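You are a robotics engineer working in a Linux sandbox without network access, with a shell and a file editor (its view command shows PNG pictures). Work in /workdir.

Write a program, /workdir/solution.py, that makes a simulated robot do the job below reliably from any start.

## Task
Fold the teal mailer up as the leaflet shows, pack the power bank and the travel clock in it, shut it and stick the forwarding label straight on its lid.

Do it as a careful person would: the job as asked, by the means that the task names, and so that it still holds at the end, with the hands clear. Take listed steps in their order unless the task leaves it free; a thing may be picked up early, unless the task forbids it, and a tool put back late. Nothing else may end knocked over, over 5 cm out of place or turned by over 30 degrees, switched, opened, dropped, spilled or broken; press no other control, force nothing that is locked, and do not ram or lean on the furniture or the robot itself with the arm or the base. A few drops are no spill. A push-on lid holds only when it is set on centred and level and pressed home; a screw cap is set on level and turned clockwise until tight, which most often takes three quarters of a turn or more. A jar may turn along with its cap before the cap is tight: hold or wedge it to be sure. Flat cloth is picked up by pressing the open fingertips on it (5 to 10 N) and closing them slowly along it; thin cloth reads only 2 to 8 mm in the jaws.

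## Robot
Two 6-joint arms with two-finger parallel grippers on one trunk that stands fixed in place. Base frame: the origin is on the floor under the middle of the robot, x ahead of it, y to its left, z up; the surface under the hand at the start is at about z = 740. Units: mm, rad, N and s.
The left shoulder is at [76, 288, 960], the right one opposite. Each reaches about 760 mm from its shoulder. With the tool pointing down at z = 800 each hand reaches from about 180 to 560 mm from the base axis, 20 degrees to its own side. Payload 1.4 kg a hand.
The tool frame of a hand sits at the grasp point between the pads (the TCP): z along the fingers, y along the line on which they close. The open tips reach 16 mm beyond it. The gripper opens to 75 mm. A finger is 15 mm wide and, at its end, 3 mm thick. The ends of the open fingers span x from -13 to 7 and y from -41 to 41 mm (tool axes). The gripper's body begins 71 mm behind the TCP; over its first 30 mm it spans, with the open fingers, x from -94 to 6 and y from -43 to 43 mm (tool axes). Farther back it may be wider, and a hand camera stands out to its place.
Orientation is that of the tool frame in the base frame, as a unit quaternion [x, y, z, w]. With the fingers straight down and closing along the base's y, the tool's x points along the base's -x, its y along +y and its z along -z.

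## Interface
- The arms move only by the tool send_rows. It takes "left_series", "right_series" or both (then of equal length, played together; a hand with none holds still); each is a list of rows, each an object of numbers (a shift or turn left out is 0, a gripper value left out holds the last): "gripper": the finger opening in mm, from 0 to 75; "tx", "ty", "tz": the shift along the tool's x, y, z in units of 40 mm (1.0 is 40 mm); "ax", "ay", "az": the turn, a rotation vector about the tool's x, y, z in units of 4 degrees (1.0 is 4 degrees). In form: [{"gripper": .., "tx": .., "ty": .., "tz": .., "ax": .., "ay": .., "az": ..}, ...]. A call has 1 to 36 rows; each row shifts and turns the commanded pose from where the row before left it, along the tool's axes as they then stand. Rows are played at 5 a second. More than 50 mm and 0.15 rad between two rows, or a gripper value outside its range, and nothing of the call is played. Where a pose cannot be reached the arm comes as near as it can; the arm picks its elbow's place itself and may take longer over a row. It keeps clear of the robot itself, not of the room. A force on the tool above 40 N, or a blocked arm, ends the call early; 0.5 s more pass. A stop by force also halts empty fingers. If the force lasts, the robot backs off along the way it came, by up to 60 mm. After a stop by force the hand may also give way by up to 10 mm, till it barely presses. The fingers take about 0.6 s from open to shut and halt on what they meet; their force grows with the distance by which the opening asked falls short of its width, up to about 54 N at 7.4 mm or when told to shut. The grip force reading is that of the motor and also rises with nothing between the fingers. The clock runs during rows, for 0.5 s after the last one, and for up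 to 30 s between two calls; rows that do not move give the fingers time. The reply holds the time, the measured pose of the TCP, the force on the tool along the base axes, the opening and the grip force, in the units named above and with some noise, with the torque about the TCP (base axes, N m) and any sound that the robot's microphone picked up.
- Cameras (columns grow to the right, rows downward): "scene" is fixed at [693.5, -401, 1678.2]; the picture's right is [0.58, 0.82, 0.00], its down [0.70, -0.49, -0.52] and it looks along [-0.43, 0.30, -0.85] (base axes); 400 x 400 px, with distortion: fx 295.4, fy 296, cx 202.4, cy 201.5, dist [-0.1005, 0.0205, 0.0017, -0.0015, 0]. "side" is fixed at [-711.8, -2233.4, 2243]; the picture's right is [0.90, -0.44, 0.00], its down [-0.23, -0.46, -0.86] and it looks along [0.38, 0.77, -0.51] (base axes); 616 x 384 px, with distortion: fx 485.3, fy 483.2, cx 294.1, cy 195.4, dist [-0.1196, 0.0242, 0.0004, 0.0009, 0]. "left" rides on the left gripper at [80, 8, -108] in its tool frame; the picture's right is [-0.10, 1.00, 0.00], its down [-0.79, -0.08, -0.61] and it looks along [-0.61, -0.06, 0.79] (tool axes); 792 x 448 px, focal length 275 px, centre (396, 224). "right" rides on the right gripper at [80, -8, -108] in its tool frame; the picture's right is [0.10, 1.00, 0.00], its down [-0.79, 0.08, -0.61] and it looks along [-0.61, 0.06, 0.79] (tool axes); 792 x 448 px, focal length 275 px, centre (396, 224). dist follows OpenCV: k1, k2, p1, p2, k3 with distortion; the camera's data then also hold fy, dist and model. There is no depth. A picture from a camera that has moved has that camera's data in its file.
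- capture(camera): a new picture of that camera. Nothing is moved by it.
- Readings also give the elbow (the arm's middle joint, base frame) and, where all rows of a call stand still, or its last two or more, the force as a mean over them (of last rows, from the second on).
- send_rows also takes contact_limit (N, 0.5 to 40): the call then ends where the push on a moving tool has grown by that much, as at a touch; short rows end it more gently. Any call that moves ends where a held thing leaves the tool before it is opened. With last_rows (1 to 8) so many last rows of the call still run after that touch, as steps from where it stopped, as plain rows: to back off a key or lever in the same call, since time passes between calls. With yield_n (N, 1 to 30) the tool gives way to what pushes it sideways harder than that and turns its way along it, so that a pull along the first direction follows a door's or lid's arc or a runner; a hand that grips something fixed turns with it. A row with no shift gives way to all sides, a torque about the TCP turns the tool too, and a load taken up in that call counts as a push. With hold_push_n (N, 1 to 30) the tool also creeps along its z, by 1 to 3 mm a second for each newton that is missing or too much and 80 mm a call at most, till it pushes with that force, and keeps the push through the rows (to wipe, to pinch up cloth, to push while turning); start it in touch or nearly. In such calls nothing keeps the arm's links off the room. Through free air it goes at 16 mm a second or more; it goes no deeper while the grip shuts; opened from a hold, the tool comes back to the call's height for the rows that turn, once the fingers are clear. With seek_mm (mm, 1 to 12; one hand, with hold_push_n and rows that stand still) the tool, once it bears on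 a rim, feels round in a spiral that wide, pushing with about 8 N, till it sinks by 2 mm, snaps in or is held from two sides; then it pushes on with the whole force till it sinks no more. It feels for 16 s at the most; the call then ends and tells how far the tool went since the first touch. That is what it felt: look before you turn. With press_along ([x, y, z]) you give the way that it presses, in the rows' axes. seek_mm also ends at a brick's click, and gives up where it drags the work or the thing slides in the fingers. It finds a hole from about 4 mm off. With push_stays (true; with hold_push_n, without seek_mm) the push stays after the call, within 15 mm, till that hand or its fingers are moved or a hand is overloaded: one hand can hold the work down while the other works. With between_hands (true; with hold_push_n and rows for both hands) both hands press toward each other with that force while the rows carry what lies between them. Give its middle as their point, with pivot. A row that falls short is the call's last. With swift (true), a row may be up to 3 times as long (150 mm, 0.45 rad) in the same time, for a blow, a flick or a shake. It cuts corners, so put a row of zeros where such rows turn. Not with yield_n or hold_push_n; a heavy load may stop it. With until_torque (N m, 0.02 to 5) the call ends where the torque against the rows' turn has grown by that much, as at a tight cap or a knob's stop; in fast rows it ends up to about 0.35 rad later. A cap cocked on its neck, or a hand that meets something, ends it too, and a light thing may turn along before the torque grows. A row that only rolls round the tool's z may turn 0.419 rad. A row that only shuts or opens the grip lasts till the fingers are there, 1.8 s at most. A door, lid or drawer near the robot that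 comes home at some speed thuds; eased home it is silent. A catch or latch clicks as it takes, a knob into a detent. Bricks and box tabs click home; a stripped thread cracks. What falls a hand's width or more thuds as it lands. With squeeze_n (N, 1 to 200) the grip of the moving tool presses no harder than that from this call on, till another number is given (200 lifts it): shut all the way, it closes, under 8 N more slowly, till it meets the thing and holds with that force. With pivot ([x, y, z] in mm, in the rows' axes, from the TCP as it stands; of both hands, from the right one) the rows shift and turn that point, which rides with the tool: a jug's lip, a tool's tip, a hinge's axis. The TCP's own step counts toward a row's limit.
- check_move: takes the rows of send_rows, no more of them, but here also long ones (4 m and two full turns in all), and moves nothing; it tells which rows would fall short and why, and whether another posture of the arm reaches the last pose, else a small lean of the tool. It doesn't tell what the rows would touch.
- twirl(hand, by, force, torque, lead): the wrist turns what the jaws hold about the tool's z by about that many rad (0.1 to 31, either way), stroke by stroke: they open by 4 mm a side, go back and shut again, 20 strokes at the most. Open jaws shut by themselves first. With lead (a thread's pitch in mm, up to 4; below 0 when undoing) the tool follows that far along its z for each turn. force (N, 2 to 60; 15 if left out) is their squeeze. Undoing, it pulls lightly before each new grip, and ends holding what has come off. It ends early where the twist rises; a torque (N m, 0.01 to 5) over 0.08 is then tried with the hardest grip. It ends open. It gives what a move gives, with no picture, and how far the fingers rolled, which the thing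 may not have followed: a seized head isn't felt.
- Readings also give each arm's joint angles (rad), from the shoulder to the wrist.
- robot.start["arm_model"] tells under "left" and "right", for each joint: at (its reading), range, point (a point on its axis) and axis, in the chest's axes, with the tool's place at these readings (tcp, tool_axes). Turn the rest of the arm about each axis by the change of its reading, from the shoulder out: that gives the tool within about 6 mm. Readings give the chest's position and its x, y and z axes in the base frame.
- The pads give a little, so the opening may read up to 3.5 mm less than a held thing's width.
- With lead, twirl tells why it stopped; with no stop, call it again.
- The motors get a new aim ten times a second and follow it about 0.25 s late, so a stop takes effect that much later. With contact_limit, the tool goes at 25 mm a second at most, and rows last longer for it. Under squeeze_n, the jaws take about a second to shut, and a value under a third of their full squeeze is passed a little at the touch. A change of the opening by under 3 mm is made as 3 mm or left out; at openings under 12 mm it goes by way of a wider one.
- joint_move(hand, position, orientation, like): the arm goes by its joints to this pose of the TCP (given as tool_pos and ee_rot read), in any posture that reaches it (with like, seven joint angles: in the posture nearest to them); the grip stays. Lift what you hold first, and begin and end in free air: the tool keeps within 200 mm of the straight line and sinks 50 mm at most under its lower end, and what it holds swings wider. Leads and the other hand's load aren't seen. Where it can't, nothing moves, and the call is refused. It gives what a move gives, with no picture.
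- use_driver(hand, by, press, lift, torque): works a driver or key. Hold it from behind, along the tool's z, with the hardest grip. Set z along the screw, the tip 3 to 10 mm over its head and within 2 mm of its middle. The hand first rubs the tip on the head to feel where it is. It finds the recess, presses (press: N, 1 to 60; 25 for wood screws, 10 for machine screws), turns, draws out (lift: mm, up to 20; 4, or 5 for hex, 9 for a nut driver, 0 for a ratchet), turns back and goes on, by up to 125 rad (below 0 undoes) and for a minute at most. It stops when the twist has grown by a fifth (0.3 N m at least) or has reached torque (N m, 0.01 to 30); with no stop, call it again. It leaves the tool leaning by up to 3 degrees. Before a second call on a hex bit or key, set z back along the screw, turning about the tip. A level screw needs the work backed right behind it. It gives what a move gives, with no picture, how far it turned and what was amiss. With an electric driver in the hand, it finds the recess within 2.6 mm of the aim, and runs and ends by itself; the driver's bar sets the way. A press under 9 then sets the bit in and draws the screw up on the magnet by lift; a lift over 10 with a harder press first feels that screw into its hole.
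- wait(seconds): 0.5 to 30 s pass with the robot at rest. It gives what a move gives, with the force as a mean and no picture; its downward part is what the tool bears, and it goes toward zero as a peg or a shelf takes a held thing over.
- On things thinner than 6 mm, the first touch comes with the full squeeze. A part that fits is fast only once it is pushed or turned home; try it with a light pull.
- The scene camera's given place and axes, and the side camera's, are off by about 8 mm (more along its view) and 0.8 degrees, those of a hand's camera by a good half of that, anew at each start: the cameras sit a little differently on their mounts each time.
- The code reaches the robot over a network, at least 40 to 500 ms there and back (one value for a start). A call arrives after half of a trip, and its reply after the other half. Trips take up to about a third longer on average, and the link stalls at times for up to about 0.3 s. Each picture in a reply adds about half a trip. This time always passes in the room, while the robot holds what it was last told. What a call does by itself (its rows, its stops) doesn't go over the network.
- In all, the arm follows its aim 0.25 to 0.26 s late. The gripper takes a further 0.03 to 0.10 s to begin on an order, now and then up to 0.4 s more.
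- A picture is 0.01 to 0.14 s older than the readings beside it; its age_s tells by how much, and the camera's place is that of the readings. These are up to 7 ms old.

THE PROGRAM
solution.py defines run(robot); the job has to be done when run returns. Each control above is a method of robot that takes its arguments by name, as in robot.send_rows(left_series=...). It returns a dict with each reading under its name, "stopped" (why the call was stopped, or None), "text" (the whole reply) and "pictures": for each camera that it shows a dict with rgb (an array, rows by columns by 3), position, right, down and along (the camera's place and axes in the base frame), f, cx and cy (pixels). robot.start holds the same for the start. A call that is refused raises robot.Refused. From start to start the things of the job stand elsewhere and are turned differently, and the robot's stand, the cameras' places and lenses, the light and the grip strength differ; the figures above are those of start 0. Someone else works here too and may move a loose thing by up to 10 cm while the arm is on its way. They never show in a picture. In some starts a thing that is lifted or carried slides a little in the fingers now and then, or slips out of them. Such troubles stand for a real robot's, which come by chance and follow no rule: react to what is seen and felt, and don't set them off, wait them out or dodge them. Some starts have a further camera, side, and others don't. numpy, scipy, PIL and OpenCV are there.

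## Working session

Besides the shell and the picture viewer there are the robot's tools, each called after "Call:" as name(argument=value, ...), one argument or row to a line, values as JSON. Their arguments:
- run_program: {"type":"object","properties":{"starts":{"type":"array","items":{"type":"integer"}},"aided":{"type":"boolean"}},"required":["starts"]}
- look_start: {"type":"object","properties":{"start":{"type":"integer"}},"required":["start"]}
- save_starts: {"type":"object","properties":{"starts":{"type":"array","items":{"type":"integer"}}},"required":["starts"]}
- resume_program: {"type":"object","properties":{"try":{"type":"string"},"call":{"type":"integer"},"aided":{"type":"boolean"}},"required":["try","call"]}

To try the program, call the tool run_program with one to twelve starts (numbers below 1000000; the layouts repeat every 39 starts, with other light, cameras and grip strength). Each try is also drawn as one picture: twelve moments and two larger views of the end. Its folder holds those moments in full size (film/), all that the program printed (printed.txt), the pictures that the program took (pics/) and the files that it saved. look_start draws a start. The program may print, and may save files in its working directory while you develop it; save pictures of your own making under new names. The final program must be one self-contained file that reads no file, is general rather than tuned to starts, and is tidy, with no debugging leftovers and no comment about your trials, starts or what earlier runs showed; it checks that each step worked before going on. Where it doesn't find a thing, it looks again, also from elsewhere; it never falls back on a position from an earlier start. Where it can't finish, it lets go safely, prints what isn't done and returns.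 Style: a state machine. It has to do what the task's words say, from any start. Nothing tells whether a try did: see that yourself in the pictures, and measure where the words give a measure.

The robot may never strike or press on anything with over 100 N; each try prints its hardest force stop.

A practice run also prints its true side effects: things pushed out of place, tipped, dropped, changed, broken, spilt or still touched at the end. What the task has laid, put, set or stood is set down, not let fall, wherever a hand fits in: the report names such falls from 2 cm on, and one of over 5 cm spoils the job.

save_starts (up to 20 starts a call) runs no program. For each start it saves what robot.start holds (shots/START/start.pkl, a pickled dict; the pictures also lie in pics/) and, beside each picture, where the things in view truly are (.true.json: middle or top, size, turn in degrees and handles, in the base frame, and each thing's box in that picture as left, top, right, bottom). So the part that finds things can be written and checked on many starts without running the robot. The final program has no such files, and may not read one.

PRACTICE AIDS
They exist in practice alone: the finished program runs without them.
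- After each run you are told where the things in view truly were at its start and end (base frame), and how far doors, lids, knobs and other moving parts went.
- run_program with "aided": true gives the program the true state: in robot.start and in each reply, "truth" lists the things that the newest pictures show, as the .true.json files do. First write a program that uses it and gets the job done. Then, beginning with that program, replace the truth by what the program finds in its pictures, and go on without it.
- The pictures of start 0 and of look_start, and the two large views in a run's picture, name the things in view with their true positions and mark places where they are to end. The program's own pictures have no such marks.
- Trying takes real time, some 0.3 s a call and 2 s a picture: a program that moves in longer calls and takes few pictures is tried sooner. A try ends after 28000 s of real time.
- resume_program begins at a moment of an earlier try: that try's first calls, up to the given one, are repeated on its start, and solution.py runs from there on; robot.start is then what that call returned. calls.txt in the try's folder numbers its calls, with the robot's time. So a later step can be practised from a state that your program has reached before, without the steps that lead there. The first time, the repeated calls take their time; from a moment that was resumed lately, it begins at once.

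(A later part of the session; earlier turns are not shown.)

```bash
cd /workdir && cat src/estimate.py src/sight.py
```

```text
# ---------------------------------------------------------------- what is believed about arms and mailer

TIP = np.array([6.0, 39.2, 15.0])


class Edges:
    """Places in one picture at which the card's teal face should end, and where it was found to."""

    def __init__(self, shot, points, owner, pixels, normal):
        self.shot, self.points, self.owner, self.found, self.normal = shot, points, owner, pixels, normal
        self.seen, self.miss = np.ones(len(points), bool), np.zeros(len(points))

    def seek(self, reach):
        """Look across each edge, within reach pixels."""
        if len(self.points):
            offsets = np.arange(-reach - 3, reach + 3.01, 0.5)
            line = Colours(sample(self.shot.image, self.found[:, None] + offsets[:, None] * self.normal[:, None]))
            inside, beyond, offsets = line.teal[:, :-12], line.teal[:, 9:-3], offsets[6:-6]
            drop = (line.tint[:, 5:-7] - line.tint[:, 7:-5]) / (np.abs(line.tint[:, :-12]) + 12)
            drop *= (inside > 0.15) & (beyond < inside - 0.12)
            self.miss, height = peaks(drop * np.exp(-(offsets / reach) ** 2 / 3), offsets)
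            self.found, self.seen = self.found + self.miss[:, None] * self.normal, height > 0.08
        return self

    def agreement(self, pixels=1.5):
        return self.seen * np.exp(-(self.miss / pixels) ** 4)


class Belief:
    """One Gaussian over both arms' error terms, the mailer's place and its crease angles."""
    ARM = {'left': slice(0, ArmModel.SIZE), 'right': slice(ArmModel.SIZE, 2 * ArmModel.SIZE)}
    PLACE = slice(2 * ArmModel.SIZE, 2 * ArmModel.SIZE + 6)
    SHAPE = slice(PLACE.stop, PLACE.stop + BLANK.count)
    SIZE = SHAPE.stop
    WOBBLE = np.array([0.7, 0.7, 0.7, 0.2, 0.2, 0.2])
    locked = frozenset(['floor'])

    def __init__(self, models):
        self.models = models
        self.mean = np.r_[ArmModel.MEAN, ArmModel.MEAN, 400, 0, TABLE_Z + CARD / 2, 0, 0, -90, np.zeros(BLANK.count)]
        self.cov = np.diag(np.r_[ArmModel.SPREAD, ArmModel.SPREAD, 30, 30, 0.05, 0.02, 0.02, 8,
                                 np.full(BLANK.count, 0.02)] ** 2)

    def box(self, mean=None):
        place = (self.mean if mean is None else mean)[self.PLACE]
        return frame(rot_z(place[5]) @ rot_exp(np.radians([place[3], place[4], 0])), place[:3])

    @property
    def place(self):
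        return self.mean[self.PLACE][[0, 1, 5]]

    @property
    def shape(self):
        return self.mean[self.SHAPE]

    def angle(self, name):
        return self.shape[BLANK.index[name]]

    def doubt(self, name):
        i = self.SHAPE.start + BLANK.index[name]
        return np.sqrt(self.cov[i, i])

    def reset(self, i, value, spread):
        self.cov[i, :] = self.cov[:, i] = 0
        self.cov[i, i], self.mean[i] = spread ** 2, value

    def expect(self, name, angle, spread):
        self.reset(self.SHAPE.start + BLANK.index[name], angle, spread)

    def put(self, place, shift, twist):
        for k, value, spread in zip((0, 1, 5), place, (shift, shift, twist)):
            self.reset(self.PLACE.start + k, value, spread)

    def lock(self, **angles):
        """Some creases are held at these angles from now on."""
        self.locked |= set(angles)
        for name, angle in angles.items():
            self.expect(name, angle, 1.0)

    def lift(self, height, slack):
        """The mailer is this high over the table and level, give or take some millimetres and degrees."""
        for k, value in ((2, TABLE_Z + CARD / 2 + height), (3, 0), (4, 0)):
            self.reset(self.PLACE.start + k, value, slack + 0.02)

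    def loosen(self, shift, twist, bend):
        """Allow for the mailer having shifted and turned, and for its folded creases having moved."""
        spreads = np.zeros(self.SIZE)
        spreads[self.PLACE] = shift, shift, 0, 0, 0, twist
        spreads[self.SHAPE] = np.where(np.abs(self.shape) > 8, bend, 0.3) * ~np.isin(BLANK.names, list(self.locked))
        self.cov += np.diag(spreads ** 2)

    def gain(self, shot, weights):
        """By how much a planned shot would lessen the doubt about some of the state."""
        jacobian = self.aim(shot, self.mean)
        J, wobble = self.linearise(self.edges(shot, self.mean), jacobian, self.mean)
        J = np.c_[J, wobble]
        H = J.T @ J / 9 + np.diag(np.r_[np.zeros(self.SIZE), self.WOBBLE ** -2])
        H[:self.SIZE, :self.SIZE] += np.linalg.inv(self.cov)
        return weights @ (np.sqrt(np.diag(self.cov)) - np.sqrt(np.diag(np.linalg.inv(H))[:self.SIZE]))

    def see_fingertips(self, shots):
        """Fix the camera's place on the hand from where it sees the open fingertips."""
        hand, pixels = shots[0].hand, fingertip_pixels([shot.image for shot in shots])
        if pixels is None:
            return
        model, part, mean = self.models[hand], self.ARM[hand], self.mean.copy()

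        def pixels_at(terms):
            return shots[0].lens.project(apply(inverse(model.true_mount(terms)), [TIP * (1, -1, 1), TIP])).ravel()
        for _ in range(4):
            now = pixels_at(mean[part])
            H = np.zeros((4, self.SIZE))
            for k in range(24, 30):
                H[:, part.start + k] = (pixels_at(mean[part] + 0.01 * np.eye(ArmModel.SIZE)[k]) - now) / 0.01
            gain = self.cov @ H.T @ np.linalg.inv(H @ self.cov @ H.T + 0.3 ** 2 * np.eye(4))
            mean = self.mean + gain @ (pixels.ravel() - now + H @ (mean - self.mean))
        if np.abs(pixels_at(mean[part]) - pixels.ravel()).max() < 1.5:
            self.adopt(mean, self.cov - gain @ H @ self.cov)

    def aim(self, shot, mean, wobble=np.zeros(6)):
        """Put a shot's camera where a state has it. Gives the camera's change with the arm's terms."""
        C, J = self.models[shot.hand].camera(mean[self.ARM[shot.hand]], shot.q, shot.load, shot.lean)
        shot.camera = frame(rot_exp(np.radians(wobble[3:])) @ C[:3, :3], C[:3, 3] + wobble[:3])
        return J

    def edges(self, shot, mean, panels=None):
        """The edges that a shot should show: those against anything but card, and those whose brown cut is in view."""
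        lens, frames = shot.lens, BLANK.frames(mean[self.SHAPE])
        to_camera = inverse(shot.camera) @ self.box(mean)
        eye = inverse(to_camera)[:3, 3]
        index = np.arange(len(BLANK.owner)) if panels is None else np.flatnonzero(panels[BLANK.owner])
        seen = apply(to_camera, apply(frames[BLANK.owner[index]], BLANK.edge[index]))
        shown = lens.shows(seen)
        index = index[shown][~shot.hidden(seen[shown])]
        panel, cut = frames[BLANK.owner[index]], BLANK.neighbour[index] < 0
        middle, face = apply(panel, BLANK.edge[index]), panel[:, :3, 2]
        along, outward = rotate(panel[:, :3, :3], BLANK.along[index]), rotate(panel[:, :3, :3], BLANK.outward[index])
        distance = np.linalg.norm(middle - eye, axis=1, keepdims=True)
        sight = (middle - eye) / distance
        across = unit(cross(along, sight) + 1e-9)
        across *= np.where((across * outward).sum(1, keepdims=True) < 0, -1, 1)
        step, rise = distance / lens.focal[0] * across, (across * face).sum(1)
        near, far = -np.sign((sight * face).sum(1)) * CARD / 2, np.sign(rise) * CARD / 2
        stripe = cut * np.abs((far - near) * rise) * lens.focal[0] / distance[:, 0]
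        rim = middle + far[:, None] * face
        own, inside, just, farther = (BLANK.cast(frames, eye, targets).min(0) for targets in (
            middle - 0.5 * outward, middle - 2.5 * step, rim + 2 * step, rim + 5 * step))
        keep = (own > 1 - 4 / distance[:, 0]) & (inside < 1 + 16 / distance[:, 0]) & (np.abs((along * sight).sum(1)) < 0.97)
        keep &= np.isinf(just) & np.isinf(farther) | (stripe > 1.5) & (just > 1 - 2 / distance[:, 0])
        lift = np.where(cut, near, far)[keep, None]
        pixels, ahead, aside = (lens.project(apply(to_camera, (middle + shift)[keep] + lift * face[keep]))
                                for shift in (0, along, step))
        normal = unit((ahead - pixels)[:, ::-1] * (1, -1) + 1e-9)
        normal *= np.sign(((aside - pixels) * normal).sum(1, keepdims=True))
        return Edges(shot, BLANK.edge[index[keep]] + lift * UP, BLANK.owner[index[keep]], pixels, normal)

    def linearise(self, edges, camera_jacobian, mean):
        """Work out the edges' misses in pixels. Gives their change with the state and with the picture's wobble."""
        lens, C, box = edges.shot.lens, edges.shot.camera, self.box(mean)
        frames = box @ BLANK.frames(mean[self.SHAPE])
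        world = apply(frames[edges.owner], edges.points)
        seen = apply(inverse(C), world)
        seen[:, 2] = np.maximum(seen[:, 2], 5.0)
        edges.miss = ((edges.found - lens.project(seen)) * edges.normal).sum(1)
        scaled = edges.normal * lens.focal / seen[:, 2:]
        pull = np.c_[scaled, -(scaled * seen[:, :2]).sum(1) / seen[:, 2]] @ C[:3, :3].T
        by_camera = -np.c_[pull, cross(world - C[:3, 3], pull)]
        J = np.zeros((len(world), self.SIZE))
        J[:, self.ARM[edges.shot.hand]] = by_camera @ camera_jacobian
        box_axes = np.c_[box[:3, :2], UP]
        J[:, self.PLACE] = np.c_[pull, np.radians(cross(world - box[:3, 3], pull) @ box_axes)]
        axes, pivots = rotate(frames[:, :3, :3], BLANK.axis), apply(frames, BLANK.pivot)
        swing = cross(world, pull) @ axes.T - pull @ cross(axes, pivots).T
        J[:, self.SHAPE] = np.radians(swing) * BLANK.carries[:, edges.owner].T
        J[:, self.SHAPE.start] = 0
        return J, by_camera * np.r_[1, 1, 1, np.radians([1, 1, 1])]

    def fit(self, shots, start, reaches, panels=None):
        """Fit the state to pictures, from a first guess. Gives mean, covariance and edges; the belief stays as it is."""
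        size = self.SIZE + 6 * len(shots)
        prior, x = np.zeros((2, size))
        prior[:self.SIZE], x[:self.SIZE] = self.mean, start
        knowledge = np.diag(np.r_[np.zeros(self.SIZE), np.tile(self.WOBBLE ** -2, len(shots))])
        knowledge[:self.SIZE, :self.SIZE] = np.linalg.inv(self.cov)
        wobbles = [slice(first, first + 6) for first in range(self.SIZE, size, 6)]
        for reach in reaches:
            for shot, part in zip(shots, wobbles):
                self.aim(shot, x, x[part])
            found = [self.edges(shot, x, panels).seek(reach) for shot in shots]
            for _ in range(3):
                H, g = knowledge.copy(), knowledge @ (prior - x)
                for part, edges in zip(wobbles, found):
                    J = np.zeros((len(edges.points), size))
                    J[:, :self.SIZE], J[:, part] = self.linearise(edges, self.aim(edges.shot, x, x[part]), x)
                    noise = 0.3 * reach
                    weight = edges.seen / noise ** 2 / (1 + (edges.miss / noise) ** 2)
                    H += J.T @ (J * weight[:, None])
                    g += J.T @ (edges.miss * weight)
                x = x + np.linalg.solve(H, g)
        return x[:self.SIZE], np.linalg.inv(H)[:self.SIZE, :self.SIZE], found

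    def scan(self, shots, mean, i, panels):
        """The angle of a crease, within the doubt about it, at which some panels' edges meet the pictures, if any."""
        k, mean = self.SHAPE.start + i, mean.copy()
        spread = np.sqrt(self.cov[k, k])
        angles = self.mean[k] + 3.0 * np.arange(-int(0.9 * spread), int(0.9 * spread) + 1)
        angles = angles[(angles > (-60 if 'ear' in BLANK.names[i] else -25)) & (angles < 130)]
        scores = -((angles - self.mean[k]) / spread) ** 2 / 2
        for n, mean[k] in enumerate(angles):
            scores[n] += sum((self.edges(shot, mean, panels).seek(4).agreement(3) - 0.4).sum() for shot in shots)
        return angles[scores.argmax()] if scores.max(initial=0) > 3.5 else None

    def interpret(self, shots, start=None, reaches=(16, 10, 6)):
        """Fit the panels that are known best, then scan the doubtful creases, then fit all that were plainly found."""
        doubtful = np.sqrt(np.diag(self.cov)[self.SHAPE]) > 6
        unknown = doubtful.copy()

        def known():
            return ~BLANK.carries[unknown].any(0)
        mean = self.fit(shots, self.mean if start is None else start, reaches, known())[0]
        for i in np.flatnonzero(doubtful):
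            if known()[BLANK.parent[i]]:
                unknown[i] = False
                angle = self.scan(shots, mean, i, BLANK.carries[i] & known())
                unknown[i] = angle is None
                mean[self.SHAPE.start + i] = self.shape[i] if angle is None else angle
        fitted, cov, found = self.fit(shots, mean, (6, 4, 3), known())
        vague = doubtful & ~unknown & ((np.abs(fitted - mean) > 9) | (np.diag(cov) > 3.5 ** 2))[self.SHAPE]
        if not vague.any():
            return fitted, cov, found
        unknown |= vague
        mean[self.SHAPE][vague] = self.shape[vague]
        return self.fit(shots, mean, (6, 4, 3), known())

    def adopt(self, mean, cov):
        self.mean, self.cov = mean.copy(), (cov + cov.T) / 2
        for hand in HANDS:
            self.models[hand].terms = self.mean[self.ARM[hand]].copy()


# ---------------------------------------------------------------- finding things

def cover(shots, shape, guesses):
    """The place (x, y, yaw) at which the mailer best covers the card in some pictures, sought from guesses."""
    outlines = [apply(panel, np.c_[outline, np.zeros(len(outline))])
                for panel, outline in zip(BLANK.frames(shape), BLANK.outlines)]
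    corners, ends = np.concatenate(outlines), np.cumsum([len(outline) for outline in outlines])[:-1]
    evidence = []
    for shot in shots:
        colours = Colours(shot.image[::4, ::4])
        pixels = 4 * np.moveaxis(np.indices(colours.card.shape)[::-1], 0, -1)
        plain = ~colours.dark & ~shot.hidden(600 * shot.lens.rays(pixels))
        evidence.append(np.where(colours.card, 1.0, -1.0 * plain))

    def misfit(place):
        world, total = apply(box_at(place), corners), 0.0
        for shot, signs in zip(shots, evidence):
            mask = np.zeros(signs.shape, np.uint8)
            for polygon in np.split(np.clip(4 * shot.pixels(world), -2e4, 2e4).astype(np.int32), ends):
                cv2.fillPoly(mask, [polygon], 1, shift=4)
            total -= signs[mask > 0].sum()
        return total
    simplex = np.r_[np.zeros((1, 3)), np.diag([30, 30, 12])]
    fits = [minimize(misfit, guess, method='Nelder-Mead', options=dict(initial_simplex=guess + simplex, maxfev=70))
            for guess in sorted(guesses, key=misfit)[:5]]
    return min(fits, key=lambda fit: fit.fun).x


class Thing:
    """A flat thing with rounded corners, known by its colour and size. Its pose is that of its underside."""
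    WAYS = np.array(arc(0, 0, 1, 0, 345, 24))

    def __init__(self, name, size, colour, rounding):
        self.name, self.half, self.colour, self.pose = name, np.array(size) / 2, colour, None
        outline, bevel = np.sign(self.WAYS + 1e-9) * (self.half[:2] - rounding) + rounding * self.WAYS, rounding / 2
        self.rings = np.array([vectors(*(outline - inset * self.WAYS).T, z)
                               for inset, z in ((bevel, size[2]), (0, size[2] - bevel), (0, bevel))])

    @property
    def block(self):
        return Block(self.pose @ frame(None, self.half * UP), self.half)

    def points_in(self, tool):
        """Points of its outline in a tool's frame."""
        return apply(inverse(tool) @ self.pose, self.rings[::2, ::2].reshape(-1, 3))

    def put(self, pose):
        """Give it a new pose, turned by half a turn if that is nearer to the last one."""
        self.pose = pose @ frame(rot_z(180 * (self.pose is not None and self.pose[:3, 0] @ pose[:3, 0] < 0)))

    def cells_inside(self, shot, box, shape):
        """The cells of the mailer's floor over which a picture shows its colour."""
        cells = np.array(list(itertools.product(range(-72, 73, 4), range(-48, 49, 4), [2 * self.half[2]])))
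        seen = apply(inverse(shot.camera) @ box, cells)
        plain = BLANK.cast(BLANK.frames(shape), (inverse(box) @ shot.camera)[:3, 3], cells).min(0) > 1
        own = getattr(Colours(sample(shot.image, shot.lens.project(seen)[None])), self.colour)[0]
        return cells[plain & own & shot.lens.shows(seen) & ~shot.hidden(seen)]

    def stays(self, shot):
        """Whether a picture shows its colour all round the inside of its top's outline."""
        ring = self.WAYS / np.abs(self.WAYS).max(1, keepdims=True) * (self.half[:2] - 5)
        seen = apply(inverse(shot.camera) @ self.pose, vectors(*ring.T, 2 * self.half[2]))
        own = getattr(Colours(sample(shot.image, shot.lens.project(seen)[None])), self.colour)[0]
        plain = shot.lens.shows(seen) & ~shot.hidden(seen)
        return (plain & ~own).sum() <= 0.3 * plain.sum()

    def find(self, shot, z, around, hinge=None):
        """Seek it at a height, with some kind of colour around it. Gives its doubt (mm) and pose for each match.

        If it sags from a hinge, the pose is the one that it would have if it did not.
        """
        colours, matches = Colours(shot.image), []
        own = getattr(colours, self.colour)
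        near = cv2.dilate(own.astype(np.uint8), np.ones((15, 15))) > 0
        mask = cv2.morphologyEx((own | colours.white & near).astype(np.uint8), cv2.MORPH_CLOSE, np.ones((5, 5)))
        for contour in cv2.findContours(mask, cv2.RETR_EXTERNAL, cv2.CHAIN_APPROX_NONE)[0]:
            contour = contour[:, 0]
            middle, size, _ = cv2.minAreaRect(shot.on_level(contour, z + 2 * self.half[2])[:, :2].astype(np.float32))
            middle = np.array([*middle, z])
            if len(contour) < 40 or not 0.3 < np.prod(size) / np.prod(2 * self.half[:2]) < 3.5:
                continue
            extents = contour @ self.WAYS.T
            beyond = contour[extents.argmax(0)] + 4 * self.WAYS
            depth, steepness = apply(inverse(shot.camera), middle)[2], unit(shot.camera[:3, 3] - middle)[2]
            points = depth * shot.lens.rays(beyond)
            plain = shot.lens.shows(points, 1) & ~shot.hidden(points)
            columns, rows = beyond[plain].astype(int).T
            if steepness > 0.35 and plain.sum() >= 14 and getattr(colours, around)[rows, columns].mean() > 0.25:
                scale = depth / shot.lens.focal[0]
                miss, pose = self.match(shot, middle, extents.max(0) + 0.5, plain, scale, hinge)
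                if miss < 1.5 + 0.8 * scale:
                    matches.append(((miss + scale + 0.15 * (~plain).sum()) / steepness ** 2, pose))
        return matches

    def match(self, shot, middle, extents, plain, scale, hinge):
        """Fit its outline to a patch's extents. Its sides may or may not be part of the patch."""
        usual = np.zeros(0) if hinge is None else 0.25 * cross(UP, unit(middle - hinge))[:2]

        def pose(place):
            return frame(rot_z(place[2]), (place[0], place[1], middle[2]))

        def misses(place):
            sag = np.eye(4) if hinge is None else placed(rot_exp([*place[3:], 0]), hinge, hinge)
            reach = (shot.pixels(apply(sag @ pose(place), self.rings)) @ self.WAYS.T).max(1)
            top, whole = reach[:2].max(0), reach.max(0)
            return np.r_[scale * (np.clip(extents, top, whole) - extents + 0.1 * (whole - extents))[plain], 6 * (place[3:] - usual)]
        fit = min((least_squares(misses, (*middle[:2], yaw, *usual), loss='soft_l1', max_nfev=20) for yaw in (0, 60, 120)),
                  key=lambda fit: fit.cost)
        return np.sqrt(np.mean(fit.fun ** 2)), pose(fit.x)


class Ground:
    """Where the table is bare. Its near and right edges are open; whatever else bounds it is taken to be tall."""
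    CELL, CORNER = 6.0, np.array([60.0, -780.0])

    def __init__(self, shots, panels, blocks):
        cells = np.moveaxis(np.indices((150, 260)), 0, -1) * self.CELL + self.CORNER
        points = vectors(cells[..., 0], cells[..., 1], TABLE_Z)
        bare = np.zeros(cells.shape[:2], bool)
        for shot in shots:
            seen = apply(inverse(shot.camera), points)
            bare |= shot.lens.shows(seen) & Colours(sample(shot.image, shot.lens.project(seen))).table & ~shot.hidden(seen)
        labels = ndimage.label(ndimage.binary_opening(bare, iterations=2))[0]
        bare = (labels > 0) & (np.bincount(labels[30:110, 55:205].ravel(), minlength=labels.max() + 1)[labels] > 100)
        covered = (BLANK.gaps(panels, points.reshape(-1, 3)).min(0) < 15).reshape(bare.shape)
        for block in blocks:
            covered |= block.gaps(points) < 45
        self.near = self.edge(cells[:, 58:202], bare[:, 58:202], covered[:, 58:202])
        self.right = self.edge(*(np.swapaxes(part[55:105], 0, 1) for part in (cells[..., ::-1], bare, covered)))
        free = ndimage.binary_closing(bare | covered, iterations=3) | (self.support(points) < 40) & (points[..., 1] < 500)
        self.room = self.CELL * ndimage.distance_transform_edt(ndimage.binary_fill_holes(free))

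    @staticmethod
    def edge(cells, bare, covered):
        """Slope and intercept of the line at which the bare cells begin, from the columns in which nothing covers it."""
        first, columns = bare.argmax(0), np.arange(bare.shape[1])
        plain = bare.any(0) & ~covered[np.maximum(first - 3, 0), columns]
        if plain.sum() < 8:
            raise Setback('the edges of the table were not found')
        slope, intercept = siegelslopes(*cells[first, columns][plain].T)
        return slope, intercept

    def gaps(self, points):
        cell = np.clip(np.round((points[..., :2] - self.CORNER) / self.CELL), 0, np.subtract(self.room.shape, 1)).astype(int)
        return self.room[cell[..., 0], cell[..., 1]] - self.CELL

    def support(self, points):
        """How far points are from the table's open edges."""
        x, y = points[..., 0], points[..., 1]
        return np.minimum(x - np.polyval(self.near, y), y - np.polyval(self.right, x))
```

```bash
cd /workdir && cat src/dev.py; cat tmp/ed.py tmp/ck.py tmp/why.py; cat sum.sh part.sh show.sh; cat tmp/all.sh
```

```text
import pickle, time, sys, os, warnings, traceback
np.set_printoptions(precision=1, suppress=True, linewidth=200)
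DEV = open('dev.txt', 'w')
G = globals()

class Log:
    def __init__(s, robot, n=0):
        s.robot = robot; s.start = robot.start; s.Refused = robot.Refused; s.n = n; s.truth = {}
        s.f = open('log.pkl', 'wb'); s.dump('start', {}, robot.start)
    def dump(s, name, kw, r):
        r = dict(r); r['pictures'] = {c: {k: v for k, v in p.items() if k != 'rgb'} for c, p in r.get('pictures', {}).items()}
        s.now = {t['name']: t for t in r.get('truth', [])}; s.truth.update(s.now); s.clock = r.get('clock', getattr(s, 'clock', 0))
        pickle.dump((s.n, name, kw, r, time.time()), s.f); s.f.flush()
        for l in r.get('text', '').split('\n'):
            if 'short' in l or 'stopped' in l or 'hear' in l or 'left the' in l: print('   !!', s.n, l[:150], file=DEV, flush=True)
    def __getattr__(s, name):
        def call(**kw):
            s.n += 1
            r = getattr(s.robot, name)(**kw); s.dump(name, kw, r); return r
        return call

SHORT = {'teal mailer ' + k: v for k, v in {'front wall': 'front', 'back wall': 'back', 'lid': 'lid', 'tuck flap': 'tuck', **{f'{a} {b}': c + d for a, d in (('left', 'L'), ('right', 'R')) for b, c in (('front ear', 'front_ear'), ('back ear', 'back_ear'), ('lid wing', 'wing'), ('outer wall', 'outer'), ('wall top', 'top'), ('inner wall', 'inner'))}}.items()}
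def mailer(now):
    m, t = now.get('teal mailer'), now.get('teal mailer inside top')
    return m or (t and dict(t, tilt=t.get('tilt', 0), centre=[round(v) for v in t['centre'] - rot_z(t['yaw']) @ (0, 4, 2)])) or {}
def brief(k): return k.replace('ront', '').replace('ack', '').replace('_ear', 'e').replace('uter', '').replace('nner', '').replace('top', 't').replace('ing', '')
def true_angles(log): return {SHORT[n]: t['now'] for n, t in log.now.items() if n in SHORT}
def registry():
    out = {}
    def walk(key, v):
        if isinstance(v, Family): out.setdefault(key, v)
        elif isinstance(v, Fold): walk(key + ('w',), v.works)
        elif isinstance(v, list): [walk(key + (i,), x) for i, x in enumerate(v)]
        elif isinstance(v, dict): [walk(key + (i,), x) for i, x in v.items()]
    for k, v in list(G.items()):
        if k.isupper() and k != 'G': walk((k,), v)
    return out
class Saver(pickle.Pickler):
    def persistent_id(s, o):
        if isinstance(o, Family): return next((('f', k) for k, v in registry().items() if v is o), ('none',))
        if isinstance(o, Log): return ('robot',)
        if isinstance(o, type) and G.get(o.__name__) is o: return ('g', o.__name__)
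class Loader(pickle.Unpickler):
    def persistent_load(s, p): return registry()[p[1]] if p[0] == 'f' else G[p[1]] if p[0] == 'g' else s.robot if p[0] == 'robot' else None
def text(st): return st.hand[0] + ' ' + ' '.join(f'{k}={v[0]:.0f}' for k, v in st.values.items()) + f' m={st.margin:.0f}' if st else '-'

class Dev(Job):
    SPY = False
    def say(s, *a): print(s.rig.robot.n, *a, file=DEV, flush=True)
    def save(s, name=None):
        log = s.rig.robot; d = {k: v for k, v in s.__dict__.items() if k != 'troubles' and not callable(v)}; s.rig.__dict__.pop('play', None)
        Saver(open(f'ck_{name or log.n}.pkl', 'wb')).dump((log.n, log.truth, d))
    @classmethod
    def load(cls, robot, path):
        log = Log(robot); L = Loader(open(path, 'rb')); L.robot = log; log.n, log.truth, d = L.load()
        s = cls.__new__(cls); s.__dict__.update(d); s.__dict__.setdefault('former', {}); s.troubles = Setback, robot.Refused; return s
    def step(s, state):
        s.state = state; s.save(); s.say('==', state.name, f'cpu {time.process_time():.0f} clock {s.rig.robot.clock:.0f}')
        if state.name in STOP or s.visits[State.RECOVER] >= PATIENCE and state is State.RECOVER: return State.DONE
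        def wrapped(f):
            def g():
                try: return f()
                except s.troubles as e:
                    s.say('XX', e, ' '.join(f'{x.name}:{x.lineno}' for x in traceback.extract_tb(e.__traceback__)[1:] if x.name not in ('g', 'call'))); s.spy('at trouble', force=True); raise
            return g
        name = state.name.lower(); setattr(s, name, wrapped(getattr(s, name)))
        try: return Job.step(s, state)
        finally: delattr(s, name)
    def status(s):
        log = s.rig.robot; m = mailer(log.now); t = true_angles(log); b = s.belief; out = f'{b.place}'
        if m: out += f" d{np.r_[b.place[:2] - m['centre'][:2], wrap(b.place[2] - m['yaw'])].round()}" + (f" TILT {m['tilt']}" if m['tilt'] > 2 else '') + (f" t{b.mean[b.PLACE][2:5] - (741.4, 0, 0)}" if np.abs(b.mean[b.PLACE][3:5]).max() > .9 else '')
        for k in BLANK.names:
            done = k[-1] in s.rolled and k[:4] != 'wing' and abs(t.get(k, 90) - 90) < 12 and abs(b.angle(k) - 90) < 12
            if (abs(b.angle(k)) > 5 or abs(t.get(k, 0)) > 5) and not done: out += f' {brief(k)}={b.angle(k):.0f}' + '?' * int(b.doubt(k) > 3) + (f'({t[k]:.0f})' if k in t and abs(t[k] - b.angle(k)) > 3 else '')
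        return out
    def spy(s, tag, hand=None, force=False):
        if (s.SPY or force) and 'truth' in s.rig.robot.start:
            log = s.rig.robot; log.capture(camera='scene'); m = mailer(log.now)
            s.say('  spy', tag, *([apply(inverse(s.belief.box()) @ s.arms[hand].tool, TIP_END), 'w', s.arms[hand].width, 'F', s.belief.box()[:3, :3].T @ s.arms[hand].force] if hand else []), m.get('centre'), m.get('yaw'), m.get('tilt'),
                  ' '.join(f'{brief(k)}={v:.0f}' for k, v in sorted(true_angles(log).items()) if abs(v) > 5.5 and not (k[-1] in s.rolled and k[:4] != 'wing')), s.true_label() if 'LABEL' in s.state.name else '')
    def learn(s, shots, *a, **k):
        f = s.belief.interpret; keep = []
        s.belief.interpret = lambda *a: keep.append(f(*a)) or keep[0]
        try: ok = Job.learn(s, shots, *a, **k)
        finally: del s.belief.interpret
        a = np.concatenate([e.agreement() for e in keep[0][2]])
        s.say('  look', shots[0].hand[0], len(a), f'{a.mean():.2f}' if len(a) else '', s.status() if ok else 'NO'); return ok
    def choose(s, families, hand):
        st = Job.choose(s, families, hand); s.say(' stroke', text(st)); return st
    def grasp(s, *a):
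        st = Job.grasp(s, *a); s.say(' grasp', text(st[1])); return st
    def take(s, hold):
        if not hold.same(s.hold): s.say(' take', text(hold))
        Job.take(s, hold)
    def carry(s, place, *a):
        b = s.belief.place; Job.carry(s, place, *a); s.say(' carry', b, place, s.belief.place)
    def drag(s, place):
        s.say(' drag', s.belief.place, place); Job.drag(s, place)
    def leg(s, stroke, name, *a, **k):
        Job.leg(s, stroke, name, *a, **k)
        if name not in ('near', 'leave'): s.spy(name, stroke.hand)
    def press(s, stroke, name, **k):
        Job.press(s, stroke, name, **k); s.spy(name, stroke.hand)
    def watch(s, hand):
        play = s.rig.play
        def spied(*a, **k):
            r = play(*a, **k); s.spy(str(k), hand); return r
        s.rig.play = spied
    def follow(s, stroke, name, *a, **k):
        o = Job.follow(s, stroke, name, *a, **k); s.spy(f'{name} o{s.belief.box()[:3, :3].T @ o}', stroke.hand); return o
    def spot(s, thing, shots):
        ok = Job.spot(s, thing, shots); T = s.rig.robot.truth.get(thing.name)
        if len(shots) == 1: s.say('  spot', thing.name, *([thing.pose[:2, 3], round(heading(thing.pose[:3, 0]))] if ok else ['NO']), *([T['centre'], T['yaw']] if T else []))
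        return ok
    def inside(s, item, shot):
        ok = Job.inside(s, item, shot); s.say('  inside', item.name, len(s.packed.get(item.name, [])), s.packed[item.name].mean(0) if ok else ''); return ok
    def see_label(s, *a):
        e = Job.see_label(s, *a)
        s.say('  label', *([] if e is None else [e[:2, 3], round(heading(e[:3, 0]), 1)]), 'true', s.true_label()); return e
    def true_label(s):
        log = s.rig.robot; l, m = log.now.get('forwarding label'), mailer(log.now)
        return f"{apply(inverse(frame(rot_z(m['yaw']), m['centre'])), l['centre'])} {wrap(2 * (l['yaw'] - m['yaw'])) / 2}" if l and m else ''
    def chart(s, shots):
        Job.chart(s, shots); T = s.rig.robot.truth
        for t in s.items + [s.label]: s.say('  thing', t.name, *([] if t.pose is None else [t.pose[:2, 3], round(heading(t.pose[:3, 0]))]), *([T[t.name]['centre'], T[t.name]['yaw']] if t.name in T else []))
        s.say('  ground', np.polyval(s.planner.ground.near, [-400, 400]), np.polyval(s.planner.ground.right, [400, 650]))

STOP, RESUME, PATIENCE = [], None, 0
def print(*a, file=None, **k):
    if file: __import__('builtins').print(*a, file=file, **k)
def trial(job): job.run()
def run(robot):
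    try:
        job = Dev.load(robot, RESUME) if RESUME else Dev(Log(robot))
        trial(job); job.say('end', f'cpu {time.process_time():.0f} clock {job.rig.robot.clock:.0f}')
    except Exception: print(''.join(l for l in traceback.format_exc().splitlines(True) if not l.strip().startswith(('~', '^')))[-1200:], file=DEV, flush=True)
def sub(path, a, b, count=1):
    path='/workdir/src/'+path+'.py'; s = open(path).read(); assert a in s, (path, a); open(path, 'w').write(s.replace(a, b, count))
def swap(path, start, end, new):
    path='/workdir/src/'+path+'.py'; s = open(path).read(); i=s.index(start); j=s.index(end,i+len(start)) if end else len(s); open(path,'w').write(s[:i]+new+s[j:])
from lib import *
_d=os.getcwd(); os.chdir('/workdir/tmp'); exec(compile(open('/workdir/src/dev.py').read(),'dev.py','exec')); os.chdir(_d)
def loadck(run,call):
    d=glob.glob(f'/workdir/runs/{run}*')[0]; L=Loader(open(f'{d}/ck_{call}.pkl','rb')); L.robot=None; n,truth,dd=L.load()
    j=Job.__new__(Job); j.__dict__.update(dd); j.truth=truth; j.dir=d; return j
def shots_of(j,d=None,first=0,last=9999):
    out={}
    for p,c,r,n,rr in pictures(d or j.dir):
        if c in HANDS and first<=n<=last:
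            for a in j.arms.values(): a.read(r); a.resync()
            s=Shot(j.arms[c],j.arms[c].q,[a.balls[0] for a in j.arms.values()],cv2.GaussianBlur(np.ascontiguousarray(p['rgb']),(0,0),.7)); s.truth={t['name']:t for t in rr.get('truth',[])}; out[n]=s
    return out
from builtins import print
from ck import *
def nm(i): return ('finger%d'%(i%18) if i<36 else 'palm%d'%(i-36) if i<len(Bulk.HAND) else 'arm%d'%(i-len(Bulk.HAND)))
def explain(s,bx,P):
    arm=P.arms[s.hand]; out=[]
    for n,leg in s.legs.items():
        base=frame(None,leg.raised*UP)@bx
        q,spare=arm.model.solve(base@leg.poses,exact=False);balls=Bulk.centres(arm.model.links(q),leg.openings)
        urged=q+arm.model.strain(q,rotate(bx[:3,:3],leg.forces),leg.point)
        card=(BLANK.gaps(base@BLANK.frames(leg.shape),balls)-Bulk.RADII+2)*Bulk.CARE;card[:,leg.touches,:Bulk.FINGERS]=np.inf
        room=P.work_gaps(balls);i=np.unravel_index(card.argmin(),card.shape);j=np.unravel_index(room.argmin(),room.shape)
        jt=np.minimum(q-arm.chain.limits[:,0],arm.chain.limits[:,1]-q)[spare.argmin()].argmin()
        out+=[(spare.min(),f'{n} spare j{jt}@{spare.argmin()}'),(arm.model.spare(urged).min()+4,n+' urged'),(card.min(),f'{n} card@{i[0]} {BLANK.names[i[1]]} {nm(i[2])}'),(room.min(),f'{n} room@{j[0]} {nm(j[1])}'),(P.body_gap(Bulk.centres(arm.chain.forward(urged),leg.openings)).min(),n+' body')]
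    out.append((s.gap_to(P.arms[OTHER[s.hand]].balls)-7,'other'))
    return '; '.join(f'{v:.0f} {t}' for v,t in sorted(out)[:3])
def why(j,fams,hand,k=4,place=None,shape=None):
    P=j.planner; bx=j.belief.box() if place is None else box_at(place); shape=j.belief.shape if shape is None else shape; out=[]
    for fam in fams:
        cost,poses=fam.outline(shape); spare=P.arms[hand].model.solve(bx@poses,exact=False)[1].min(1)
        for r in np.argsort(-spare)[:150]:
            s=P.rate(Stroke(fam,r,hand,shape),bx); s.alone=s.margin; s.margin=min(s.margin,s.gap_to(P.arms[OTHER[hand]].balls)-7); out.append(s)
    for s in sorted(out,key=lambda s:-s.margin)[:k]: print('  ',text(s),'|',explain(s,bx,P))
if __name__=='__main__':
    for run,call,fams,hand in (('115_start44',196,FOLD_EAR['back_earR'].works,'right'),('115_start46',331,FOLD_BACK.works,'right'),('115_start49',378,NUDGE['L'],'left')):
        j=loadck(run,call); print(run,j.belief.place,text(j.hold),{k:round(j.belief.angle(k)) for k in BLANK.names if abs(j.belief.angle(k))>3}); why(j,fams,hand)
#!/bin/bash
# sum.sh [run] [context]: states in brief, troubles with some lines before
cd /workdir/runs; r=${1:-.}; [ "$r" = . ] && r=$(ls -d [0-9]* | tail -1 | cut -d_ -f1)
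for d in ${r}_start*; do echo "#### $d: $(grep '==' $d/dev.txt | awk '{s=$3; gsub(/RAISE_/,"r",s); gsub(/FOLD_/,"f",s); if(s!=p) printf " %s@%s", s, $1; else printf "+"; p=s}') $(tail -1 $d/dev.txt | cut -c1-150)"
grep -B${2:-0} -E "XX|NO$|Error|!!.*(stopped|short|left the)" $d/dev.txt | grep -v '^--' | sed -E 's/ +/ /g; s/\.0([],\ ])/\1/g; s/\. / /g; s/\.\]/]/g; s/\[ /[/g' | cut -c1-190 | head -${3:-14}; grep -E "^[0-9]+ +label .*true \[" $d/dev.txt | tail -1; done; date
#!/bin/bash
# part.sh run start first last [width]
awk -v a=$3 -v b=$4 '{n=($1=="!!")?$2:$1} n>=a&&n<=b' /workdir/runs/$1*_start$2/dev.txt | sed -E 's/ +/ /g; s/\.0([],\ ])/\1/g; s/\. / /g; s/\.\]/]/g; s/\[ /[/g; s/ cpu.*//' | cut -c1-${5:-170}
#!/bin/bash
# show.sh [lines] [run] [start] [width]: dev.txt without the survey's looks
cd /workdir/runs; r=${2:-$(ls -d [0-9]* | tail -1 | cut -d_ -f1)}; [ "$r" = . ] && r=$(ls -d [0-9]* | tail -1 | cut -d_ -f1)
for d in ${r}_start${3:-*}; do echo "#### $d"; awk '/== SURVEY/{s=1} /== RAISE/{s=0} !(s&&(/look/&&!/NO/||/thing/||/ground/))' $d/dev.txt | sed -E 's/ +/ /g; s/\.0([],\ ])/\1/g; s/\. / /g; s/\.\]/]/g; s/\[ /[/g' | cut -c1-${4:-200} | tail -${1:-60}; done; date
#!/bin/bash
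cd /workdir/tmp; export OMP_NUM_THREADS=1 OPENBLAS_NUM_THREADS=1
L=${@:-$(seq 0 38)}; echo $L | tr ' ' '\n' | xargs -P 2 -n 1 python3 fake.py > all.txt 2>&1; sort -n all.txt | cut -c1-200
```

```bash
cd /workdir && cat runs/116_start41/dev.txt | cut -c1-200; cat src/sight.py | head -0; cat src/edges.py; grep -h "cpu" runs/115_start4*/dev.txt | awk '{print $1,$3,$5,$7}' | tail -5; cat tmp/lib.py; cat tmp/fake.py
```

```text
220  stroke r up=1 along=82 lean=35 twist=150 first=-20 last=30 m=1
220 TRY r up=1 along=82 lean=35 twist=150 first=-20 last=30 m=1
222   look r 371 0.88 [ 424.4   12.9 -118.2] d[2. 5. 1.] f=92(88) b=89 feR=94 feL=-26?
228    2 [37.1 79.7 -3.7] [36.4 80.  -3.4] [-0.7 -2.6 -4.2] 10.7 87.5 None 0.9 [422.0, 8.0, 741.0] -119.0
230    21 [36.2 79.7  9.7] [39.2 74.5 23.3] [ 0.  -3.7 -4. ] 31.2 92.9 0.3 0.9 [422.0, 8.0, 742.0] -119.0
232    41 [30.8 79.7 22.1] [29.2 76.8 42.2] [-2.1 -3.4 -2.9] 19.6 88.1 None 0.9 [422.0, 8.0, 742.0] -119.0
235    61 [21.3 79.7 31.9] [14.  81.9 46.8] [-1.  -1.7 -1.4] 19.6 88.1 None 0.9 [422.0, 8.0, 742.0] -119.0
238    81 [ 9.1 79.7 37.9] [ 0.8 82.8 46.3] [3.4 3.4 0.4] 19.6 88.1 None 0.9 [422.0, 8.0, 742.0] -119.0
241    101 [-4.6 79.7 39.4] [-13.2  83.7  46. ] [3.6 2.5 1.5] 19.6 88.0 0.3 0.9 [422.0, 8.0, 742.0] -119.0
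244    120 [-18.   79.7  36.1] [-26.   85.2  37.1] [2.1 2.  1.4] 19.6 88.0 0.3 0.9 [422.0, 8.0, 742.0] -119.0
248    140 [-29.7  79.7  28.6] [-29.6  79.9  26.6] [ 0.4 -3.6  1. ] 19.6 88.0 0.3 0.9 [422.0, 8.0, 742.0] -119.0
252    160 [-38.4  79.7  17.7] [-39.8  77.9  18.3] [ 1.1 -3.6 -0.2] 19.6 88.0 0.3 0.9 [422.0, 8.0, 742.0] -119.0
255   look r 344 0.88 [ 425.3   13.1 -118.1] d[3. 5. 1.] f=90 b=89 feR=95 beR=20 feL=-26?
255 end cpu 15 clock 604


# ---------------------------------------------------------------- pictures

class Lens:
    """A hand camera's projection."""

    def __init__(self, picture):
        self.focal = np.array([picture['f'], picture.get('fy', picture['f'])], float)
        self.centre = np.array([picture['cx'], picture['cy']], float) - 0.5
        self.size = np.array(np.shape(picture['rgb'])[1::-1])

    def project(self, points):
        """Pixels of points given in the camera's frame."""
        return points[..., :2] / np.maximum(points[..., 2:], 1.0) * self.focal + self.centre

    def rays(self, pixels):
        flat = (np.asarray(pixels, float) - self.centre) / self.focal
        return np.concatenate([flat, np.ones_like(flat[..., :1])], -1)

    def shows(self, points, margin=5):
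        pixels = self.project(points)
        return (points[..., 2] > 20) & ((pixels >= margin) & (pixels < self.size - margin)).all(-1)


class Colours:
    """What an array of colours shows: card, table, the red clock, something white or something dark."""

    def __init__(self, rgb):
        r, g, b = np.moveaxis(rgb.astype(np.float32), -1, 0)
        self.tint, self.bright = g - r, np.maximum(r, g)
        self.teal, warm = self.tint / (g + r + 20), (r - b) / (r + b + 40)
        self.card = self.teal > 0.17
        self.red = (self.teal < -0.3) & (r > 50)
        self.table = (warm > 0.18) & (self.bright > 55) & ~self.red
        self.white = (warm < 0.16) & (np.abs(self.teal) < 0.1) & (self.bright > 105)
        self.dark = (self.bright < 100) & ~self.card & ~self.table & ~self.red


def sample(image, pixels):
    """Values of an image at a two-dimensional array of pixels."""
    pixels = np.clip(pixels, -1e4, 1e4).astype(np.float32)
    return cv2.remap(image, pixels[..., 0], pixels[..., 1], cv2.INTER_LINEAR, borderMode=cv2.BORDER_REPLICATE)


def peaks(strength, offsets):
    """Place and height of each row's highest peak, to a fraction of a step."""
    rows = np.arange(len(strength))
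    k = np.clip(strength.argmax(1), 1, strength.shape[1] - 2)
    a, b, c = strength[rows, k - 1], strength[rows, k], strength[rows, k + 1]
    shift = np.clip(0.5 * (a - c) / np.minimum(a - 2 * b + c, -1e-6), -1, 1)
    return offsets[k] + shift * (offsets[1] - offsets[0]), b


def fingertip_pixels(images):
    """The two open fingertips in a hand's pictures: the only things that stay dark in all of them."""
    parts = [image[140:260, 270:522] for image in images]
    liveliness = np.percentile([2.0 * part.max(-1) - part.min(-1) for part in parts], 70, axis=0)
    image = cv2.resize(liveliness.astype(np.float32), None, fx=4, fy=4, interpolation=cv2.INTER_LINEAR)
    tips = []
    for start in (0, 504):
        half = image[:, start:start + 504]
        dark, bright = np.percentile(half[-60:], 10), np.median(half[:160])
        count, labels, stats, _ = cv2.connectedComponentsWithStats((half < (dark + bright) / 2).astype(np.uint8))
        if count < 2:
            return None
        rows, columns = np.nonzero(labels == 1 + stats[1:, cv2.CC_STAT_AREA].argmax())
        cap = rows < rows.min() + 8
        tips.append(((columns[cap].mean() + start + 0.5) / 4 + 269.5, rows.min() / 4 + 139.5))
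    return np.array(tips)


class Shot:
    """A hand camera's picture, or one that is only planned, with the motor angles and the arms' bulk."""

    def __init__(self, arm, q, balls, image=None):
        self.hand, self.lens, self.q, self.load, self.lean = arm.hand, arm.lens, q, arm.model.load(q), arm.lean
        self.camera = arm.model.camera(arm.model.terms, q, self.load, self.lean)[0]
        self.image = image
        balls = np.reshape(apply(inverse(self.camera), balls), (-1, 3))
        radii = np.resize(Bulk.RADII, len(balls)) + 2
        ahead = (balls[:, 2] > 0) & (np.linalg.norm(balls, axis=1) > radii + 15)
        self.balls, self.radii = balls[ahead], radii[ahead]

    def hidden(self, points):
        """Whether an arm is in the way of points that are given in the camera's frame."""
        distance = np.linalg.norm(points, axis=-1, keepdims=True)
        along = points / distance @ self.balls.T
        return ((along < distance + self.radii) & ((self.balls ** 2).sum(1) - along ** 2 < self.radii ** 2)).any(-1)

    def pixels(self, points):
        return self.lens.project(apply(inverse(self.camera), points))

    def within(self, pose):
        """The same shot with its camera given in another frame."""
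        twin = copy(self)
        twin.camera = inverse(pose) @ self.camera
        return twin

    def on_level(self, pixels, z):
        """Where the rays through pixels meet a height."""
        rays = self.lens.rays(pixels) @ self.camera[:3, :3].T
        return self.camera[:3, 3] + rays * (z - self.camera[2, 3]) / np.minimum(rays[..., 2:], -0.02)
521 PACK 142 1426
549 RECOVER 144 1512
561 PACK 145 1539
583 RECOVER 147 1604
583 cpu clock 
import sys,glob,pickle,json,os
PARTS=open('/workdir/PARTS').read().split()
for p in PARTS: exec(compile(open(f'/workdir/src/{p}.py').read(),p+'.py','exec'))
np.set_printoptions(precision=1,suppress=True,linewidth=200)
from mont import mont
def readlog(d):
    out=[];f=open(d+'/log.pkl','rb')
    while True:
        try: out.append(pickle.load(f))
        except EOFError: return out
def pictures(d):
    L=readlog(d);files=sorted((f for f in glob.glob(d+'/pics/*.png') if not f.split('/')[-1].startswith('000')),key=lambda f:int(f.split('/')[-1].split('_')[0]))
    n=sum(name=='capture' for _,name,_,_,_ in L);files=files[len(files)-n:]
    out=[];last=L[0][3];k=0
    for n,name,kw,r,t in L:
        if 'clock' in r: last=r
        if name=='capture':
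            c=kw['camera'];p=dict(r['pictures'][c]);p['rgb']=cv2.imread(files[k])[:,:,::-1];k+=1
            out.append((p,c,last,n,r))
    return out
from g1 import *
import time, traceback
class FLens(Lens):
    def __init__(s,p):
        Lens.__init__(s,p); s.k=list(p.get('dist',[0]*5))
    def project(s,P):
        f=P[...,:2]/np.maximum(P[...,2:],1); r=np.minimum((f**2).sum(-1,keepdims=True),1.5)
        return f*(1+s.k[0]*r+s.k[1]*r*r)*s.focal+s.centre
class FShot:
    def __init__(s,p):
        s.lens=FLens(p); s.camera=frame(np.array([p['right'],p['down'],p['along']]).T,p['position']); s.image=np.ascontiguousarray(p['rgb'][...,:3])
    def hidden(s,P): return np.zeros(P.shape[:-1],bool)
def ground(job,st):
    g=Ground([FShot(p) for p in st['pictures'].values()],job.belief.box()@BLANK.frames(job.belief.shape),job.planner.blocks.values())
    free=g.room>0
    free[:int((470-60)/6),:int((500+780)/6)]=True
    g.room=6*ndimage.distance_transform_edt(ndimage.binary_fill_holes(free)); g.right=(0,min(np.polyval(g.right,450),-520)); g.near=(0,min(np.polyval(g.near,0),310)); return g
class FRig(Rig):
    heard=property(lambda s:'click click',lambda s,v:None)
    calls=rows=shots=0
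    def play(s,moves,rest=0,**o):
        s.calls+=1
        for h,(c,op) in moves.items():
            a=s.arms[h]; st=a.even(c,op); s.rows+=len(st)+rest; a.q=a.q_command=st[-1][0]; a.width=a.opening=st[-1][1]
        return True
    def pause(s,t): pass
    def shot(s,h): s.shots+=1; return Shot(s.arms[h],s.arms[h].q,[a.balls[0] for a in s.arms.values()])
Arm.commands=lambda s,path,forces=None,point=None: np.array(path).reshape(-1,6)
Thing.stays=lambda s,shot:True
class Robot:
    class Refused(Exception): pass
def text(st): return st.hand[0]+' '+' '.join(f'{k}={v[0]:.0f}' for k,v in st.values.items())+f' m={st.margin:.0f}' if st else '-'
RESULT=dict(front_earL=24)
class Fake(Job):
    def __init__(s,n,verbose):
        r=Robot(); r.start=st=pickle.load(open(f'/workdir/shots/{n}/start.pkl','rb')); Job.__init__(s,r); s.rig.__class__=FRig; s.verbose=verbose; s.notes=[]; s.n=n
        s.T=T=truths(n); m=T['teal mailer']; s.belief.put((*m['centre'][:2],m['yaw']),1,1)
        for i in s.items:
            t=T[i.name]; i.pose=frame(rot_z(t['yaw']),(*t['centre'][:2],TABLE_Z)); s.planner.blocks[i.name]=i.block
        l,f=T['forwarding label'],T.get('label feeder')
        away=np.subtract(l['centre'],f['centre']) if f else rot_z(l['yaw']-90)[:,0]
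        yaw=max((l['yaw']+k for k in (90,270)),key=lambda a:rot_z(a)[:2,0]@away[:2])
        s.label.pose=frame(rot_z(yaw),(*l['centre'][:2],FEEDER_TOP)); s.planner.blocks['feeder']=Block(s.label.pose@frame(None,(-49,0,-38)),(60,60,38))
        s.planner.ground=ground(s,st); s.state=State.RAISE_EAR; s.least={}
        for h in HANDS: s.rig.move(h,frame(DOWN,s.HOME*(1,SIDE[h],1)),WIDE)
    def say(s,*a):
        if s.verbose: print(*a)
    def step(s,state):
        s.say('==',state.name,f'{time.process_time():.0f}s',s.rig.calls); s.pending=state; s.visits[state]+=1
        if state.name==os.environ.get('STOP'): return State.DONE
        if s.visits[state]>14: raise Setback('loop')
        return getattr(s,state.name.lower())()
    def notice(s,*a): pass
    def inspect(s,*a): return True
    def shut_on(s,*a): pass
    def check_load(s): pass
    def spot(s,t,shots): s.planner.blocks.setdefault(t.name,t.block) if t is not s.label else 0; return True
    def inside(s,item,shot):
        x=-SLOT if not s.packed else SLOT; s.packed[item.name]=np.array([(x+d,0,17) for d in range(-20,20)]); return True
    def see_label(s,pose,hinge=None):
        s.gaze('right',pose[:3,3],215); return np.eye(4)
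    def expect(s,**k):
        for n,a in k.items(): s.belief.expect(n,a,1)
    def choose(s,f,h):
        st=Job.choose(s,f,h); s.say('  stroke',text(st)); s.least[s.pending.name]=min(s.least.get(s.pending.name,99),st.margin); return st
    def take(s,hold):
        if not hold.same(s.hold): s.say('  take',text(hold)); s.notes.append('t')
        Job.take(s,hold)
    def carry(s,p,*a): b=s.belief.place; s.notes.append('s'); Job.carry(s,p,*a); s.say('  carry',b,p,s.belief.place)
    def drag(s,p): b=s.belief.place; s.notes.append('d'); Job.drag(s,p); s.say('  drag',b,p,s.belief.place)
    def set_aside(s):
        i=s.loads['right'].thing; Job.set_aside(s); s.say('  parked',i.name,i.pose[:2,3]); s.notes.append('P')
    def grasp(s,*a):
        st=Job.grasp(s,*a); s.say('  grasp',a[0].name,text(st[1])); return st
def one(n,verbose=False):
    t=time.process_time(); j=Fake(n,verbose); err=''
    try: j.run()
    except Exception as e: err=f'{j.pending.name}: {e} '+' '.join(f'{x.name}' for x in traceback.extract_tb(e.__traceback__)[3:])
    print(n,f'{time.process_time()-t:.0f}s calls {j.rig.calls}+{j.rig.shots} rows {j.rig.rows}',dict(Counter(j.notes)),{k:round(float(v),1) for k,v in j.least.items() if v<4},err,flush=True); return j
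if __name__=='__main__':
    a=sys.argv[1:]; v='-v' in a
    for n in [int(x) for x in a if x!='-v'] or range(39): j=one(n,v)
```

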